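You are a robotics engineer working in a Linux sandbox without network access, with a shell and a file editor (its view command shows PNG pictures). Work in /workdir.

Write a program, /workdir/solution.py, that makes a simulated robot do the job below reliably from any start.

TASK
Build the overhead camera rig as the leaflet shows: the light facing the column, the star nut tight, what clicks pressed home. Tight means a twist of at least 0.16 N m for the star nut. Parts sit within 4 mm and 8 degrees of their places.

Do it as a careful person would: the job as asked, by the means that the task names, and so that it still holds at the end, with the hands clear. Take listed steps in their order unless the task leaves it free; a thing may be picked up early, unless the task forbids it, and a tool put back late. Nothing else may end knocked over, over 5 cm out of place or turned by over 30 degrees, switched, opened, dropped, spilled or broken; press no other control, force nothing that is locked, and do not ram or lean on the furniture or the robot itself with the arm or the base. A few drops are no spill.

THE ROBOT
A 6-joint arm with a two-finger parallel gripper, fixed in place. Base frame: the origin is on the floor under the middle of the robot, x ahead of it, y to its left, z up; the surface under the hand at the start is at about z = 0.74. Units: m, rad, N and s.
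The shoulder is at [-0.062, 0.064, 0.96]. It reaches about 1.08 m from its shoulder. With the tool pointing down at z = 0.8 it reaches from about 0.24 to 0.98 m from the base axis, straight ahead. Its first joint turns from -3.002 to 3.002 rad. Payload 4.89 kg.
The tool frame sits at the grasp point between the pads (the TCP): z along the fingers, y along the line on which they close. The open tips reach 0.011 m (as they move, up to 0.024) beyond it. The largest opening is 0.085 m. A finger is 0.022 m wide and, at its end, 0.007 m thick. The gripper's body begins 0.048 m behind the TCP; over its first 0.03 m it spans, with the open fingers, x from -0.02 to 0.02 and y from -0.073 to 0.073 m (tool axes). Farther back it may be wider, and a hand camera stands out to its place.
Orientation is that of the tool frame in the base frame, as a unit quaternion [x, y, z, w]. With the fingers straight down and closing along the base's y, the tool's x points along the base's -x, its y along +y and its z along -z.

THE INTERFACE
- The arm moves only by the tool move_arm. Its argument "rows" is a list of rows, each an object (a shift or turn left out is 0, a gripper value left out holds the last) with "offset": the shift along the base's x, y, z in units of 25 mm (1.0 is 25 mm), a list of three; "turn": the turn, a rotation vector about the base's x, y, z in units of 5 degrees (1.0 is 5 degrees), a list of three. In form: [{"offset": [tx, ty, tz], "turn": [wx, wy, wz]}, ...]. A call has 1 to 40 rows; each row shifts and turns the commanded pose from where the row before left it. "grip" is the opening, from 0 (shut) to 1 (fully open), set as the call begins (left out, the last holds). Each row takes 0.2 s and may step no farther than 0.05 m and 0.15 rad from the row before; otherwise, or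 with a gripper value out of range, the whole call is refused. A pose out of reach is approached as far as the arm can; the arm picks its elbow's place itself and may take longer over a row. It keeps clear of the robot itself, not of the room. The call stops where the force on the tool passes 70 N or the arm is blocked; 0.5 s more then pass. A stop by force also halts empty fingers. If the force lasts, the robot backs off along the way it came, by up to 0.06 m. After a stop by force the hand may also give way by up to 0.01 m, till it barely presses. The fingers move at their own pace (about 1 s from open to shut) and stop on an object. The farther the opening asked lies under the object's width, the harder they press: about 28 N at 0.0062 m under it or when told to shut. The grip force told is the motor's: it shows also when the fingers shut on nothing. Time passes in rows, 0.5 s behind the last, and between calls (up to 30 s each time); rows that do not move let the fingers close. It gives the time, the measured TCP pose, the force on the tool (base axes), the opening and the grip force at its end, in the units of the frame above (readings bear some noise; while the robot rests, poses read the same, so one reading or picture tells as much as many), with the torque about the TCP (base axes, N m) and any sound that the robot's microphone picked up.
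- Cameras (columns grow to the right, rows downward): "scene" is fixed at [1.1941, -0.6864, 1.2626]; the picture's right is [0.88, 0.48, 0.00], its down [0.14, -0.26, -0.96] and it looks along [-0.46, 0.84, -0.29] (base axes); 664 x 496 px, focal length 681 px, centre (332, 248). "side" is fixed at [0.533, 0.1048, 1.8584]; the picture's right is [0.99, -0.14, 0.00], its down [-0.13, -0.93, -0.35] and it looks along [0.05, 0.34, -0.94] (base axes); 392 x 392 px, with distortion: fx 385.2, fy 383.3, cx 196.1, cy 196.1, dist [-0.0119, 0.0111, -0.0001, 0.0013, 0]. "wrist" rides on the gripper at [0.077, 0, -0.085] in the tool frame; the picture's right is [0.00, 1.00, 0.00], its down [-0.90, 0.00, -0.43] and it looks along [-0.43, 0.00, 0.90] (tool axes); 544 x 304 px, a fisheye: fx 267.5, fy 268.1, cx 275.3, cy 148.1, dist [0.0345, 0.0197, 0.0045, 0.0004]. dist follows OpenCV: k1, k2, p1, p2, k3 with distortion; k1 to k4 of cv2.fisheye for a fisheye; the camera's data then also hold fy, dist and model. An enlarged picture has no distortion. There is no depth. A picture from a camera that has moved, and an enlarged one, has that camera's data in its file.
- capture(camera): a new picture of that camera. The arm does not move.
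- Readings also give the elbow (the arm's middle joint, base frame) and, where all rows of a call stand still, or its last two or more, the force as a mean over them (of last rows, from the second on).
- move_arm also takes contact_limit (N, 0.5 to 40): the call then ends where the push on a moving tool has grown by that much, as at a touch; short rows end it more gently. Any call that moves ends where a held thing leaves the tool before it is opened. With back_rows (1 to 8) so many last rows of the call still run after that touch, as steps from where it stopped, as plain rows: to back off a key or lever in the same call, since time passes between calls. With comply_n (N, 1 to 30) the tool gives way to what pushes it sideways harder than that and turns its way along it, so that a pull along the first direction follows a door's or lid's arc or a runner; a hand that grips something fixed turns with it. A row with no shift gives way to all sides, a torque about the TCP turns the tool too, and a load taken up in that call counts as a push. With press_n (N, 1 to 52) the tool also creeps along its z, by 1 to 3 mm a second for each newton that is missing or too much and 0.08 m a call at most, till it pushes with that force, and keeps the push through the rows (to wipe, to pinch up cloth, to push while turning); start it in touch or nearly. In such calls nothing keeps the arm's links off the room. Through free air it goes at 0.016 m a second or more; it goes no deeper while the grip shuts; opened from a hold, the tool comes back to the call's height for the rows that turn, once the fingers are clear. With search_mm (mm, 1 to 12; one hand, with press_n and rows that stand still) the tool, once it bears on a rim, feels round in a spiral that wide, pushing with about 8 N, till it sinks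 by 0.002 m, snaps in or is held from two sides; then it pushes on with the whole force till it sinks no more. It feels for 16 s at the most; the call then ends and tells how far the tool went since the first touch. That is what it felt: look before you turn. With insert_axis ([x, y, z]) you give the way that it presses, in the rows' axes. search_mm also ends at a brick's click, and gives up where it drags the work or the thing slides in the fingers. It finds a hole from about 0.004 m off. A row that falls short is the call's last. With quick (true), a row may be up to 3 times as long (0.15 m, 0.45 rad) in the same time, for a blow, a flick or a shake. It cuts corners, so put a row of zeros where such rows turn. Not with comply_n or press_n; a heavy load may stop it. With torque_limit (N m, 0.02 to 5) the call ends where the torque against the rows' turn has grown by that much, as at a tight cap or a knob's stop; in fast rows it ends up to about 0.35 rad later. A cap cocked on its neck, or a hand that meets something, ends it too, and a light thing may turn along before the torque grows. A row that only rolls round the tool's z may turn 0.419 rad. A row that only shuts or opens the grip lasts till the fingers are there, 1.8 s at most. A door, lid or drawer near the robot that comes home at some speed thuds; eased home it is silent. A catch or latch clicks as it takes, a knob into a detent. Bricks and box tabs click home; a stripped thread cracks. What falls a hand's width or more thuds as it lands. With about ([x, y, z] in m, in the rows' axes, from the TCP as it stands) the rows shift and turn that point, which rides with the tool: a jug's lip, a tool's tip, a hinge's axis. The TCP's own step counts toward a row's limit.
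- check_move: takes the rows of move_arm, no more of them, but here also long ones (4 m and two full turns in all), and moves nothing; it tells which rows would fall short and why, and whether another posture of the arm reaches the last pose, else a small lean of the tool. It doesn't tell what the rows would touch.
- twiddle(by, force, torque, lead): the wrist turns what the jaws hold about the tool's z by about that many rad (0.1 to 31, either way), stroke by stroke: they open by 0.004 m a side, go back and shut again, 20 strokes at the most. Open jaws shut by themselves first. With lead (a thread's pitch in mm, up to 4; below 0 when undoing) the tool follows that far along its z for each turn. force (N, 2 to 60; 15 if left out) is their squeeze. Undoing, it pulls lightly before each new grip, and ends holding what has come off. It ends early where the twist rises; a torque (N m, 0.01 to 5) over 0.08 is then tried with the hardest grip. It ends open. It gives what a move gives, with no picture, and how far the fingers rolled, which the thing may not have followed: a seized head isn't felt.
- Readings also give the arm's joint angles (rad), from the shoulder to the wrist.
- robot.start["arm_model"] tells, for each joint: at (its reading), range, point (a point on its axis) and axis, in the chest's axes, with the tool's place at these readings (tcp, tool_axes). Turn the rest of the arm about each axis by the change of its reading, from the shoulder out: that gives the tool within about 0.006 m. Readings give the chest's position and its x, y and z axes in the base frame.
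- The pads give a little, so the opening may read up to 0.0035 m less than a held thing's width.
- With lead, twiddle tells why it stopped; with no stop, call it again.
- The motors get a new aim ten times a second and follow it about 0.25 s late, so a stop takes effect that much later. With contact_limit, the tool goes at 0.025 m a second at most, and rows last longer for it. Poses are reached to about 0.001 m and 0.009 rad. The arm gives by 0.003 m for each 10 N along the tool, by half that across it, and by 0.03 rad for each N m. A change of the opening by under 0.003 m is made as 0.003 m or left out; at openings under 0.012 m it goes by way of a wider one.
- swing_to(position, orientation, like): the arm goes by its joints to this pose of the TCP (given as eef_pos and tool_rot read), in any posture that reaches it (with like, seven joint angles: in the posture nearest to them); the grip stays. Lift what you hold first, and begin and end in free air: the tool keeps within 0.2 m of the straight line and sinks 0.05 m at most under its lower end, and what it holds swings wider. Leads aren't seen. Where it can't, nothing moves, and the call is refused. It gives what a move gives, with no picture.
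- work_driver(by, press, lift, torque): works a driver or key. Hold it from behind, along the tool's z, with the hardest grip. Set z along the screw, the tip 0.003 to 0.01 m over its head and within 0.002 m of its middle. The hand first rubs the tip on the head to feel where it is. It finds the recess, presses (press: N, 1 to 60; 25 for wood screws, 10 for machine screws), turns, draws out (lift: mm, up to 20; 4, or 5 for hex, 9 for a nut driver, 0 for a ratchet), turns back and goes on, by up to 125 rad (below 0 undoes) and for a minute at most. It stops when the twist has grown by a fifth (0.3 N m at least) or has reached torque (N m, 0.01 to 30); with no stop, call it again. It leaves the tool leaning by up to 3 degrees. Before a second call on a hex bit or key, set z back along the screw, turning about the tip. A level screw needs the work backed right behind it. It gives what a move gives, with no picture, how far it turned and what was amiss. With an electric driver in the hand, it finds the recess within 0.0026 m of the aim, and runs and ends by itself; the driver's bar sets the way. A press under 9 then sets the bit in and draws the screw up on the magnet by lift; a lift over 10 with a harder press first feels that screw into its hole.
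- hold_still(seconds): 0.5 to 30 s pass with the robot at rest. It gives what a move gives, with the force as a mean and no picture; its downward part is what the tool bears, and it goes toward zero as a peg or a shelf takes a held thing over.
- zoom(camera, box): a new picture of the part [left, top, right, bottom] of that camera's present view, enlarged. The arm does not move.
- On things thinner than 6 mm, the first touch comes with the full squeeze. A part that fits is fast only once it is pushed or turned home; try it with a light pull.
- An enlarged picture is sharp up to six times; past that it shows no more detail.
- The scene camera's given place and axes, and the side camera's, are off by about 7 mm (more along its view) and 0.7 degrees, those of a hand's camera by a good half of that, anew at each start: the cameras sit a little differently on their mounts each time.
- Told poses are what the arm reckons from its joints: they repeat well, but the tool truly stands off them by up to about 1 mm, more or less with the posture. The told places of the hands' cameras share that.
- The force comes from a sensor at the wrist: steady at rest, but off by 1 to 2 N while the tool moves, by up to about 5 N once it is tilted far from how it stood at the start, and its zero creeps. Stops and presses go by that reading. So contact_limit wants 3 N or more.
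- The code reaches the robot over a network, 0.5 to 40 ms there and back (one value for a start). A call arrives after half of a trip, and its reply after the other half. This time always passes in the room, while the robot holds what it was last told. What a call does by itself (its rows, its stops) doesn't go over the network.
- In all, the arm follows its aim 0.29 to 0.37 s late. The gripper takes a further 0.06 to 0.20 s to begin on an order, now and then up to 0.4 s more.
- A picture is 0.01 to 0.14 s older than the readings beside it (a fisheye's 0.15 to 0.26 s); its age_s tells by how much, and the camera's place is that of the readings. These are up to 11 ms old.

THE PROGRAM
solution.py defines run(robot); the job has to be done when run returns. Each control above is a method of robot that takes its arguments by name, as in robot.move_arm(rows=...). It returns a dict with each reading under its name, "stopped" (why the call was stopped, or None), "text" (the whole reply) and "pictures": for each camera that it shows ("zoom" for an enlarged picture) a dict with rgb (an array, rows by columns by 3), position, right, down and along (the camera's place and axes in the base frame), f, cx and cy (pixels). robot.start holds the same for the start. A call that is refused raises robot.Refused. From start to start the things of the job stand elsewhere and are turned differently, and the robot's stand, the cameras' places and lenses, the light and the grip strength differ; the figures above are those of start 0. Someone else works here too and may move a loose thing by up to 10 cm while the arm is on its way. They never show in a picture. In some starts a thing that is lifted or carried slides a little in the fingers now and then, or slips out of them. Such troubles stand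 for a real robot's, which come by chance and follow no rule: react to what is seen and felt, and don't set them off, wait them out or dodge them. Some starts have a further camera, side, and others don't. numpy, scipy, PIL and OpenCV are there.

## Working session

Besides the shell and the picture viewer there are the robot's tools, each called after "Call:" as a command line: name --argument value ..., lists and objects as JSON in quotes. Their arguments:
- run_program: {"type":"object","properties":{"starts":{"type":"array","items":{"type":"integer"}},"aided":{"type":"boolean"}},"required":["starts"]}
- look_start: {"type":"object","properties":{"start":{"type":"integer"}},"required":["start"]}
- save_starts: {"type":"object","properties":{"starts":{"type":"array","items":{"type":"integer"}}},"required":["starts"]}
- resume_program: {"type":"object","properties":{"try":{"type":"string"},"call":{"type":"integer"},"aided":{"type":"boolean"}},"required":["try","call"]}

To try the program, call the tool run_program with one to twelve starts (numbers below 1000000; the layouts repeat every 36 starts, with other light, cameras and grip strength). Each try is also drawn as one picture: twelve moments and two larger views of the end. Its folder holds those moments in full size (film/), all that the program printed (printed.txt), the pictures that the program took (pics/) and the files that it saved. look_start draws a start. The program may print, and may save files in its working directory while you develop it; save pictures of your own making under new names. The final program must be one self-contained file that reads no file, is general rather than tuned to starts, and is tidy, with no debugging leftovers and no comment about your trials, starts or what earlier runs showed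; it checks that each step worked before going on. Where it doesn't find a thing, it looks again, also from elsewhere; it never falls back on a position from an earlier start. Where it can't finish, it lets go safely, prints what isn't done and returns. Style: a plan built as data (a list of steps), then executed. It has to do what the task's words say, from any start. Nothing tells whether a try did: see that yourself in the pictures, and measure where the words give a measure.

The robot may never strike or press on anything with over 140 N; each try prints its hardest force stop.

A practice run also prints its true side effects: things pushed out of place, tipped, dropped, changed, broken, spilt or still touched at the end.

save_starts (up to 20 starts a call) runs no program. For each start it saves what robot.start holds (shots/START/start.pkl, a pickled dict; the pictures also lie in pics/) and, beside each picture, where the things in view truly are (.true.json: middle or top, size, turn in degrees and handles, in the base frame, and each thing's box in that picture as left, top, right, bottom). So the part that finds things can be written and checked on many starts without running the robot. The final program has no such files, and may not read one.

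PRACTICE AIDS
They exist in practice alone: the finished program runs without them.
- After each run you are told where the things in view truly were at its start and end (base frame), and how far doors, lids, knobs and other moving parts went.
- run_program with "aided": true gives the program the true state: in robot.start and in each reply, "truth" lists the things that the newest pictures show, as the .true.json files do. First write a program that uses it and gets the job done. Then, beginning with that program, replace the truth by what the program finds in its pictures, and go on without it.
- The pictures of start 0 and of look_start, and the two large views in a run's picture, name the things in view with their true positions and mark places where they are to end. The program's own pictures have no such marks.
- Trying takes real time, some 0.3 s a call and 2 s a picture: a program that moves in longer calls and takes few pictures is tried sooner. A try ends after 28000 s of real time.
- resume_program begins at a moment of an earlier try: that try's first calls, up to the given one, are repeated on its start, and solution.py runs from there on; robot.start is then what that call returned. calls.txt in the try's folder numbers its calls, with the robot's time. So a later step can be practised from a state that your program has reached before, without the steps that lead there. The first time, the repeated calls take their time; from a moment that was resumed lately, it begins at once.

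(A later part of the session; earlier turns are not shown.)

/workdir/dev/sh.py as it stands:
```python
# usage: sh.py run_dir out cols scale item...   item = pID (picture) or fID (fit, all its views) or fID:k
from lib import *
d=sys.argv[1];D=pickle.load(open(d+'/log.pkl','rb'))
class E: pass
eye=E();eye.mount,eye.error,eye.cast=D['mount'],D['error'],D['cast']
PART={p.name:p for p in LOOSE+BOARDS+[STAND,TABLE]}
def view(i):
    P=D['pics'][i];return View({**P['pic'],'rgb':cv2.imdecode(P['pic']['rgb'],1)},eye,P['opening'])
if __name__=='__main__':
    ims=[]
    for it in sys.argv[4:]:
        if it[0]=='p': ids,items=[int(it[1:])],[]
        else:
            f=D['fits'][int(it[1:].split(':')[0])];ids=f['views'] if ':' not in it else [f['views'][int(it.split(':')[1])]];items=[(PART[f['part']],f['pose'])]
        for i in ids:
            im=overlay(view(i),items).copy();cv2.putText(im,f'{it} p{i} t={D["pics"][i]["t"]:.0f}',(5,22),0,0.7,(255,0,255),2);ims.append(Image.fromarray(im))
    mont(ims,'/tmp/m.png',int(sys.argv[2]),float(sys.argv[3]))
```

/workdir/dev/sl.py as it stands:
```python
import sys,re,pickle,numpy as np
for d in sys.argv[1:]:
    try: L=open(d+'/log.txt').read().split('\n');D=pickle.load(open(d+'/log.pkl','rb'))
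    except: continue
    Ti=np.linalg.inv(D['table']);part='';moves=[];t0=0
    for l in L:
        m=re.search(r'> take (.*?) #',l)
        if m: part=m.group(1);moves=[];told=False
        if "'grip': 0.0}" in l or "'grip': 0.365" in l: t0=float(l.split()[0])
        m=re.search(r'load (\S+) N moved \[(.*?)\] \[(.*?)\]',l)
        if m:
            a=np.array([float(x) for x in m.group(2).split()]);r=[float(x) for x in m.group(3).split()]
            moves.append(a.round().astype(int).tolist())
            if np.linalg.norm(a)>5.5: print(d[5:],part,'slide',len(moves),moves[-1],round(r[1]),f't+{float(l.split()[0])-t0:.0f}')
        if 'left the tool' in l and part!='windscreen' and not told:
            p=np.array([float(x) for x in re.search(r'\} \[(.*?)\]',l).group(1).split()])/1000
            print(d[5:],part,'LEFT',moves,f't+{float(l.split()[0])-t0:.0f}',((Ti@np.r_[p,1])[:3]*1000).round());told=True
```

```bash
cd /workdir; cat dev/g_bench.py dev/h_plan.py
```

```text
# ---------------------------------------------------------------- what is where

class Bench:
    """The table's frame and the latest pose of every part."""

    def __init__(self, table, base):
        self.table, self.base, self.poses, self.rig = table, base, {}, [STAND]
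        self.last_seen = {}  # of parts that have been lost sight of; the hand keeps clear of these places

    def seat(self, step):
        """The pose at which the step's part belongs."""
        return self.poses[step.onto] @ pose(None, np.array(step.at) * MM)

    def at_seat(self, part, T=None):
        """Whether the part, as noted or at pose T, is in its seat or on top of it."""
        step, T = STEP_FOR[part], self.poses.get(part) if T is None else T
        if T is None or not (step.onto in self.rig or self.at_seat(step.onto)):
            return False
        x, y, z = part.middle(inv(self.seat(step)) @ T) - part.centre
        return np.hypot(x, y) < 0.025 and -0.02 < z < step.depth * MM + 0.02

    def foreseen(self, step):
        """The bench as it will be when the step is due."""
        later = copy(self)
        later.poses, later.rig = dict(self.poses), list(self.rig)
        for earlier in PLAN[:PLAN.index(step)]:
            if earlier.part not in later.rig:
                later.poses[earlier.part] = later.seat(earlier)
                later.rig.append(earlier.part)
        return later

    def room(self, margin=0):
        """Table tops; then wall, leaflet with its ledge, the neighbours' things and the pedestal, with a margin."""
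        tops = (Solids.box((-2, FRONT_EDGE, -0.06), (2, 0.1, 0)) + Solids.box((-2, -0.9, -0.06), (-0.485, 0, 0))
                + Solids.box((0.485, -0.9, -0.06), (2, 0, 0)))
        around = (Solids.box((-2, 0.027, -1), (2, 1, 2)) + Solids.box((-0.24, -0.026, 0.147), (0.24, 0.1, 0.17))
                  + Solids.box((-0.235, -0.002, -0.16), (0.235, 0.05, 0.17)).at(shifted(turned(X, -6), (0, 0, 0.31)))
                  + Solids.box((-2, -0.9, 0), (-0.65, 0.1, 0.3)) + Solids.box((0.63, -0.9, 0), (2, 0.1, 0.3)))
        pedestal = Solids.box(self.base - (0.2, 0.2, 1), self.base + (0.14, 0.2, -0.14))
        return (tops + around.grown(margin)).at(self.table) + pedestal

    def things(self, without=(), margin=0):
        """The parts as solids; the loose ones with a margin."""
        return sum((part.solids.at(T).grown(margin * (part in LOOSE and part not in self.rig))
                    for part, T in self.poses.items() if part not in without), Solids())

    def obstacles(self, *without):
        lost = (part.solids.at(T) for part, T in self.last_seen.items())
        return sum(lost, self.room(4 * MM) + self.things(without, 1.5 * MM))

    def hiders(self, *without):
        return self.room() + sum((part.core.at(T) for part, T in self.poses.items() if part not in without), Solids())

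    def floor(self, points):
        """The points set down on whatever bears the parts: table, boards or stand."""
        bearers, points = self.things(without=LOOSE), points * (1, 1, 0) + TABLE_HEIGHT * Z
        heights = [height * (bearers.distance(points + (height - MM) * Z) < 0) for height in (8 * MM, 18 * MM)]
        return points + np.maximum(*heights)[..., None] * Z

    def feet(self, step=0.007, near=None, within=np.inf):
        """Points where something may rest."""
        points = carry(self.table, grid(np.arange(-0.62, 0.62, step), np.arange(-0.36, 0.02, step), [0]))
        return self.floor(points if near is None else points[np.linalg.norm((points - near)[:, :2], axis=1) < within])

    def perches(self):
        """Points on top of the boom and what it bears, where something that fell may have come to rest."""
        return np.concatenate([carry(self.poses[part], part.skin[part.normals[:, 2] > 0.9]) for part in self.built_on(BOOM)])

    def resting_places(self, part, rests, near, keep_out=Solids()):
        """For each of these ways for the part to lie: two level places, well apart, with the most room around them."""
        spots = grid(np.arange(-0.42, 0.43, 0.015), np.arange(-0.25, -0.07, 0.012), [0])
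        feet, world = self.floor(carry(self.table, spots)), self.obstacles(part) + keep_out
        others = np.concatenate([carry(T, other.hull[::3]) for other, T in self.poses.items() if other is not part])
        others = others - feet[:, None]
        room = np.linalg.norm(others[..., :2], axis=-1) + 2 * np.maximum(0.025 - others[..., 2], 0) + (others[..., 2] < 3 * MM)
        merit = np.minimum(room.min(axis=1), np.minimum(0.02 - 0.7 * spots[:, 1], 0.12))
        merit -= 0.05 * np.linalg.norm(feet - near, axis=1)
        for rest in rests:
            for degrees in range(0, 360 // part.turns if abs(rest[2, 2]) > 0.99 else 360, 45):
                T = part.laid(self.table[:3, :3] @ spin(Z, np.radians(degrees)) @ rest, np.zeros(3))
                hull = carry(T, part.hull[::4])
                support = self.floor(feet[:, None] + hull * min(1 + 8 * MM / part.radius, 0.09 / part.radius))
                clear = world.distance(feet[:, None] + hull + 8 * MM * Z, 0.01).min(axis=1) > 7 * MM
                inside = spots[:, 1] + (hull @ self.table[:3, 1]).min() > -0.275
                worth = np.where(clear & inside & (np.ptp(support[..., 2], axis=1) < MM), merit, -1)
                for _ in range(2):
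                    if worth.max() > -1:
                        yield shifted(T, feet[worth.argmax()])
                        worth[np.linalg.norm(feet - feet[worth.argmax()], axis=1) < 0.12] = -1

    def likelihood(self, part, fit):
        """A fit's quality, lessened if the part would hover, sink into something or share room with another."""
        if self.at_seat(part, fit.pose):
            return fit.quality
        hull = carry(fit.pose, part.hull)
        gap = self.hiders(part).distance(hull).min()
        shared = (self.things(without=[part, *BOARDS]).distance(hull) < 2 * MM).mean()
        usual = any(abs(fit.pose[2, :3] @ rest[2]) > 0.9 for rest in part.rests[:1])
        return fit.quality * (1 - 0.4 * ramp(abs(gap), 3 * MM, 8 * MM)) * ramp(shared, 0.6, 0.25) * (1 if usual else 0.85)

    def identify(self, parts, views, feet, rng, wrong=()):
        """Finds these parts in the views, the surest first, but not at poses known to be wrong."""
        self.last_seen.update({part: self.poses.pop(part) for part in parts if part in self.poses})
        fits = [(part, fit) for part in parts for fit in search(part, views, feet, rng, self.hiders())]
        fits += [(step.part, refine(step.part, self.seat(step), views, self.hiders(), tie=leeway(2, 3)))
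                 for step in PLAN if step.part in parts and step.onto in self.poses]
        fits = [(part, fit) for part, fit in fits
                if not any(part is other and part.differ(fit.pose, T)[0] < 0.012 for other, T in wrong)]
        while fits:
            scores = [self.likelihood(part, fit) for part, fit in fits]
            if max(scores) < 0.25:
                break
            found, fit = fits[np.argmax(scores)]
            self.poses[found] = found.righted(fit.pose, self.last_seen.pop(found, pose()))
            fits = [(part, fit) for part, fit in fits if part is not found]

    def built_on(self, base):
        """A part of the rig and all that it bears."""
        members = [base]
        for step in PLAN:
            if step.onto in members and step.part in self.poses and (step.part in self.rig or self.at_seat(step.part)):
                members.append(step.part)
        return members

    def move(self, base, T):
        """Notes a new pose of a part of the rig; what is built on it goes with it."""
        change = T @ np.linalg.inv(self.poses[base])
        self.poses.update({member: change @ self.poses[member] for member in self.built_on(base)})


# ---------------------------------------------------------------- grasps

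SIDE_GAP, LIFT = 3 * MM, 0.025
Holds = namedtuple('Holds', 'poses widths backs costs firm')  # poses: of the tool in the part's frame; backs: lengths of approach
Reach = namedtuple('Reach', 'costs poses')  # for each hold: its cost at some place, and the best of its equals


def run_up(part, holds, widths):
    """How far the tool has to draw back from each hold for its fingers to be clear of the part."""
    points = carry(inv(holds), part.hull)
    nearest = np.where(np.abs(points[..., 0]) < 0.03, points[..., 2], 1).min(axis=-1)
    return np.clip(tip_reach(widths) - nearest + 0.016, 0.035, 0.09)


@cache
def holds_of(part):
    """The ways to hold a part, its symmetry left out."""
    groups = []
    for rank, (middle, axis, width) in enumerate([*part.holds, *part.spares]):
        width, around = width * MM, 360 // part.turns if axis is Z else 360 if part.turns == 1 else 181
        lean, sign, depth = grid(np.radians(np.arange(0, around, 15)), [1, -1], np.array([2, 6, 10, 15]) * MM).T
        z, y = spin(axis, lean) @ (-X if axis is Z else -Z), sign[:, None] * axis
        holds = pose(np.stack([np.cross(y, z), y, z], axis=-1), np.multiply(middle, MM) + z * (depth - tip_reach(width))[:, None])
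        body = (part.solids.distance(carry(holds, HAND_BALLS[:, :3])) - HAND_BALLS[:, 3]).min(axis=1)
        shut, wide = (finger_gap(holds, opening, part.solids) for opening in (width + 2 * MM, width + 4 * SIDE_GAP))
        free = (body > 5 * MM) & (shut > 0) & (wide > 1.5 * MM)
        firm = np.full(len(holds), rank < len(part.holds))
        costs = np.where(firm, 0.3 * rank, 2) + ((depth - 15 * MM) / (10 * MM)) ** 2
        groups.append([column[free] for column in (holds, np.full(len(holds), width), run_up(part, holds, width), costs, firm)])
    return Holds(*map(np.concatenate, zip(*groups)))


def access(hand, tools, width, back, rise, world, least=0.5 * MM):
    """The cost of each tool pose at which to take or leave something, with room to draw back open and to rise shut."""
    costs, which = np.full(len(tools), np.inf), np.flatnonzero(tools[:, 2, 2] < 0.1)
    usable, q = hand.postures(tools[which])
    which, opening, backward = which[usable], width + 2 * SIDE_GAP, -tools[:, :3, 2] * np.reshape(back, (-1, 1))
    gap, slack = np.ones(len(q)), np.ones(len(q))
    for share, lift, fingers in ((0, 0, opening), (0, 0, width), (1, 0, opening), (0.4, 0, opening), (0, rise, width)):
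        if not len(q):
            return costs
        there = shifted(tools[which], share * backward[which] + lift * Z)
        posture = hand.arm.joints(there)
        slack = np.where(np.abs(posture - q).max(axis=1) < 0.8, np.minimum(slack, hand.arm.slack(posture)), -1)
        body = hand.arm.gap(np.where(slack[:, None] > 0, posture, q), world)
        gap = np.minimum(gap, np.minimum(finger_gap(there, fingers, world), body / 2))
        keep = (gap > least) & (slack > 0)
        which, q, gap, slack = which[keep], q[keep], gap[keep], slack[keep]
    lean = angle_between(tools[which, :3, 2], -Z)
    costs[which] = 2.5 * ramp(gap, 6 * MM, 0) ** 2 + 2 * ramp(slack, 0.25, 0) + 0.6 * lean ** 2 + 0.05 * hand.effort(q)
    return costs


def reach(hand, part, T, rise, world):
    """How well each of the part's holds can be used on the part at pose T."""
    holds = holds_of(part)
    equals = part.symmetries[None] @ holds.poses[:, None]
    costs = np.full(equals.shape[:2], np.inf)
    for width in np.unique(holds.widths):
        group = holds.widths == width
        tools, backs = T @ equals[group].reshape(-1, 4, 4), np.repeat(holds.backs[group], part.turns)
        costs[group] = access(hand, tools, width, backs, rise, world).reshape(-1, part.turns)
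    best = np.arange(len(costs)), costs.argmin(axis=1)
    return Reach(costs[best] + holds.costs / 2, equals[best])


def fingertips_on(spot, leans):
    """Tool poses, leaning by these degrees, in which the lowest edge of the shut finger tips lies on a spot."""
    heading, lean, roll = np.radians(grid(np.arange(0, 360, 30), leans, np.arange(0, 360, 90))).T
    rot = spin(Z, heading) @ spin(Y, np.pi - lean) @ spin(Z, roll)
    edge = unit(-rot[:, 2] * (1, 1, 0)) * (10 * MM, 6 * MM, 0) + tip_reach(0) * Z
    return pose(rot, spot - np.einsum('nij,nj->ni', rot, edge))


# ---------------------------------------------------------------- the plan

# at: where the part's origin ends on the part that takes it (mm); depth: how far it goes in (mm); weight: the part's (N);
# force: the hardest push (N); lean: of that push toward the column (rad); clicks: it is heard going home; twist: N m
Step = namedtuple('Step', 'part onto at depth weight force lean clicks twist', defaults=[0, False, 0])
PLAN = [
    Step(BLACK_COLUMN, STAND, at=(-95, 0, 18), depth=26, weight=1.2, force=36, clicks=True),
    Step(SILVER_COLUMN, BLACK_COLUMN, at=(0, 0, 95), depth=21, weight=1.0, force=36, clicks=True),
    Step(BOOM, SILVER_COLUMN, at=(0, 0, 65), depth=35, weight=1.6, force=14),
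    Step(NUT, SILVER_COLUMN, at=(0, 0, 85), depth=15, weight=0.2, force=36, twist=0.28),
    Step(WEIGHT, BOOM, at=(-66, 0, 14), depth=40, weight=3.9, force=10),
    Step(CAMERA, BOOM, at=(120, 0, -10.5), depth=24.5, weight=1.6, force=8),
    Step(BATTERY, CAMERA, at=(0, 0, 58.5), depth=5, weight=0.5, force=34, lean=0.36, clicks=True),
    Step(MICROPHONE, BOOM, at=(57, 0, 14), depth=13, weight=0.8, force=34, clicks=True),
    Step(WINDSCREEN, MICROPHONE, at=(0, 0, 40), depth=20, weight=0.1, force=14, clicks=True),
    Step(LIGHT, STAND, at=(95, 55, 18), depth=16, weight=0.6, force=36, clicks=True),
]
STEP_FOR = {step.part: step for step in PLAN}
HOVER, PITCH, THREAD = 0.01, 1 * MM, 7.4 * MM
REGRASP, HOPELESS = 2.0, 20.0  # costs
PLAY = np.radians(3.2)  # how far the boom can turn on the column
WHEELBASE = 0.3  # drawn by a socket, the stand turns about a point this far from it
Pull = namedtuple('Pull', 'way costs swept blockers')  # the stand's poses, its holds' costs, what it sweeps, parts in its way
Transfer = namedtuple('Transfer', 'cost hold width back stopover')  # stopover: where to set the part down, if not at its seat


def unfit(step):
    """Infinite for the holds with which the step cannot be done; what is screwed on has to be held along its axis."""
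    holds = holds_of(step.part)
    return np.where(holds.firm & ((holds.poses[:, 2, 2] < -0.99) | (not step.twist)), 0, np.inf)


def seat_costs(hand, bench, step):
    """The cost of each hold for putting the step's part in place."""
    return unfit(step) + reach(hand, step.part, bench.seat(step), step.depth * MM + HOVER, bench.obstacles(step.part)).costs


def resting_costs(hand, bench, part, poses):
    """For each pose in which the part may be set down, the costs of the holds; it should not be left to roll."""
    world = bench.obstacles(part)
    costs = [reach(hand, part, T, LIFT, world).costs + 0.8 * (part.turns > 4 and abs(T[2, 2]) < 0.99) for T in poses]
    return np.reshape(costs, (len(poses), len(holds_of(part).costs)))


def plan_transfer(hand, bench, part, aside=False, keep_out=Solids(), whim=0.0):
    """How to take a part next: for its seat, directly or by stopovers; or to set it aside where it is handy when it is due."""
    holds, T, later = holds_of(part), bench.poses[part], bench.foreseen(STEP_FOR[part])
    here, final = reach(hand, part, T, LIFT, bench.obstacles(part)), seat_costs(hand, later, STEP_FOR[part])
    first = here.costs + whim * hand.rng.random(len(here.costs))
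    totals, places = [first + (np.inf if aside else final)], [None]
    if first.min() < np.inf and totals[0].min() > min(first.min() + final.min(), 2) + REGRASP:
        poses = list(bench.resting_places(part, part.rests, part.middle(T), keep_out))
        costs = resting_costs(hand, bench, part, poses)
        again = resting_costs(hand, later, part, poses) if aside else costs
        onward = (again + final).min(axis=1)
        hops = np.reshape([(again + row).min(axis=1) for row in again], (len(poses), len(poses))) + REGRASP
        for _ in range(3):
            onward = np.minimum(onward, (hops + onward).min(axis=1, initial=np.inf))
        onward = np.minimum(onward, HOPELESS) if aside else onward
        totals, places = totals + list(first + costs + onward[:, None] + REGRASP), places + poses
    place, k = np.unravel_index(np.argmin(totals), np.shape(totals))
    return Transfer(totals[place][k], here.poses[k], holds.widths[k], holds.backs[k], places[place])


def pick_cost(hand, bench, part, *without):
    """The cost of taking a part from where it lies, were these others not there."""
    return reach(hand, part, bench.poses[part], LIFT, bench.obstacles(part, *without)).costs.min()


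def hemmed_in(hand, bench, step):
    """Whether the step's part is better freed early than when it is due and the rig stands in the way."""
    later = bench.foreseen(step)
    waiting = min(plan_transfer(hand, later, step.part).cost, HOPELESS)
    return waiting > 9 and (pick_cost(hand, later, step.part) == np.inf
                            or plan_transfer(hand, bench, step.part, aside=True).cost < waiting - 2)


def blockers_of(hand, bench, part):
    """The neighbours, due after a part, that keep the fingers from it and can themselves be taken."""
    later = PLAN[PLAN.index(STEP_FOR[part]) + 1:]
    others = [step.part for step in later if step.part in bench.poses and step.part not in bench.rig]
    others.sort(key=lambda other: part.solids.at(bench.poses[part]).distance(carry(bench.poses[other], other.hull), 0.3).min())
    limit = min(pick_cost(hand, bench, part) - 1, 3)
    return [other for other in others[:3]
            if pick_cost(hand, bench, part, other) < limit and pick_cost(hand, bench, other) < np.inf]


def plan_hold(hand, bench, part, rise=0, extra=0):
    """How to take hold of a part that stays where it is, or nearly."""
    holds, here = holds_of(part), reach(hand, part, bench.poses[part], rise, bench.obstacles(part))
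    k = np.argmin(here.costs + extra)
    if (here.costs + extra)[k] == np.inf:
        raise Setback(f'there is no way to take hold of the {part.name}')
    return Transfer(here.costs[k], here.poses[k], holds.widths[k], holds.backs[k], None)


def plan_regrip(hand, bench, step):
    """How to take hold of a part that is in its seat, to go on with its step."""
    return plan_hold(hand, bench, step.part, 4 * MM, unfit(step))


def plan_drag(hand, bench, part):
    """How to draw a part with the finger tips to where it can be taken: the tool's pose on it and the shift, or None."""
    T, world = bench.poses[part], bench.obstacles(part)
    hull, middle, options = carry(T, part.hull), part.middle(T), []
    for shift in np.concatenate([spin(Z, np.arange(12) * np.pi / 6)[..., 0] * length for length in (0.04, 0.07, 0.11)]):
        gaps = world.distance(hull + 3 * MM * Z + np.linspace(0, shift, 8)[:, None]).min(axis=1)
        if gaps.min() > min(gaps[0], 0) - MM and carry(inv(bench.table), hull + shift)[:, 1].min() > -0.29:
            costs = np.sort(reach(hand, part, shifted(T, shift), LIFT, world).costs)
            if costs[0] < np.inf:
                options.append((np.minimum(costs[:8], 8).mean() + 15 * np.linalg.norm(shift), shift))
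    tops = carry(T, part.skin[part.normals @ T[2, :3] > 0.85])
    tops = tops[np.argsort(np.linalg.norm((tops - middle)[:, :2], axis=1))][:60:4]
    for _, shift in sorted(options, key=lambda option: option[0])[:6] if len(tops) else ():
        tools = np.concatenate([fingertips_on(top, [0, 15, 30, 45]) for top in tops])
        costs = (access(hand, shifted(tools, 7 * MM * Z), 0, 0, LIFT, bench.obstacles())
                 + access(hand, shifted(tools, shift + 7 * MM * Z), 0, 0, LIFT, world)
                 + 150 * np.repeat(np.linalg.norm((tops - middle)[:, :2], axis=1), len(tools) // len(tops)))
        way = np.linspace(0, shift, 6)
        way = np.r_[way, way[1:] - np.ptp(hull[:, 2]) * Z]  # the hand sinks if the finger tips slip off
        for tool in tools[np.argsort(costs)[:min(np.isfinite(costs).sum(), 60)]]:
            usable, q = hand.postures(pose(tool[:3, :3], tool[:3, 3] + way))
            if len(usable) == len(way) and hand.arm.gap(q, world).min() > -4 * MM:
                return tool, shift
    return None


def awkwardness(hand, bench, stand, wanted, bound):
    """How hard it would be with the stand at this pose to take the wanted parts and to seat the rest; infinite past the bound."""
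    trial = copy(bench)
    trial.poses = dict(bench.poses)
    trial.move(STAND, stand)
    total = sum(min(pick_cost(hand, trial, part), HOPELESS) for part in wanted)
    trial.table, trial.last_seen = bench.table @ pose(None, -6 * MM * Y), {}
    trial.poses = {part: T for part, T in trial.poses.items() if part in bench.rig + BOARDS}
    steps = [step for step in PLAN if step.part not in bench.rig]
    for step in steps:
        trial.poses[step.part] = seat = trial.seat(step) @ pose(spin(Z, PLAY * (step.part is BOOM)))
        way = np.concatenate([carry(shifted(seat, rise * Z), step.part.hull) for rise in (0, step.depth * MM + HOVER)])
        total += 6 * ramp(bench.room().distance(way).min(), 12 * MM, 0) ** 2
    for step in steps[::-1]:
        if total < bound:
            total += np.clip(seat_costs(hand, trial, step).min() - 1, 0, HOPELESS)
        del trial.poses[step.part]
    return total if total < bound else np.inf


def towed(start, socket, shift):
    """The poses through which the stand goes when it is drawn by a socket: it trails like a cart."""
    way = [start]
    for share in np.linspace(0, 1, 25)[1:]:
        rot = way[-1][:3, :3]
        rot = spin(Z, np.cross(unit(rot @ socket), shift / 24)[2] / WHEELBASE) @ rot
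        way.append(pose(rot, carry(start, socket[None])[0] + share * shift - rot @ socket))
    return np.array(way)


def plan_shift(hand, bench, urge, wanted):
    """The least pull on the stand that leaves room to build and to take the wanted parts, or None if none helps."""
    now, table = bench.poses[STAND], bench.table
    best, plan = awkwardness(hand, bench, now, wanted, np.inf) + urge, None
    picks = reach(hand, STAND, now, 0, bench.obstacles(STAND)).costs
    fixed = bench.room() + bench.things(without=LOOSE + [STAND])
    outline = STAND.points[STAND.points[:, 2] < 2 * MM][::3] + 5 * MM * Z
    for length, heading, step in product(np.arange(0.025, 0.16, 0.02), np.radians(np.arange(-210, 31, 30)), (PLAN[0], PLAN[-1])):
        socket = np.array(step.at) * (MM, MM, 0)
        way = towed(now, socket, length * table[:3, :3] @ spin(Z, heading) @ X)
        overhang = FRONT_EDGE - carry(inv(table) @ way[-1], outline)[:, 1].min()
        price = 1.5 + 12 * length + 40 * max(overhang + 0.01, 0)
        gaps = fixed.distance(carry(way[::3], outline)).min(axis=1)
        if price >= best or overhang > 0.04 or gaps.min() < min(gaps[0] - MM, 3 * MM):
            continue
        swept = sum((STAND.solids.at(T) for T in way[::3]), Solids())
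        blockers = [part for part, T in bench.poses.items() if part in LOOSE and part not in bench.rig
                    and swept.distance(carry(T, part.hull) - 4 * MM * Z).min() < (-2 if part in wanted else 4) * MM]
        if set(blockers) & set(wanted):
            continue
        onward = reach(hand, STAND, way[-1], 0, bench.obstacles(*bench.rig, *blockers)).costs
        onward[holds_of(STAND).poses[:, :3, 3] @ socket < 0] = np.inf
        price += REGRASP * len(blockers) + 0.15 * (picks + onward).min()
        total = price + awkwardness(hand, bench, way[-1], wanted, best - price) if price < best else np.inf
        if total < best:
            best, plan = total, Pull(way, onward, swept, blockers)
    return plan
```

```bash
cd /workdir; python3 dev/sh.py runs/047_start73 3 0.7 f132 f133 f134; python3 dev/sl.py runs/045_* runs/047_* 2>&1 | tail -50
```

```text
045_start38 battery LEFT [[-1, 0, 0]] t+6 [ 107. -134.  241.]
045_start39 boom slide 2 [2, 0, 5] -7 t+10
045_start46 battery LEFT [[-1, 0, 2]] t+8 [ 274. -118.  186.]
045_start46 microphone LEFT [] t+2 [ 255. -242.   65.]
045_start50 light LEFT [] t+2 [ 261. -223.   58.]
047_start53 light LEFT [[-1, 0, 1]] t+9 [-343. -220.  118.]
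047_start73 light slide 1 [-6, 0, -19] 7 t+3
047_start73 light slide 2 [14, -2, 14] -2 t+13
047_start80 battery slide 1 [-11, 1, 12] 0 t+3
047_start80 battery LEFT [[-11, 1, 12]] t+7 [ 176. -302.  159.]
```

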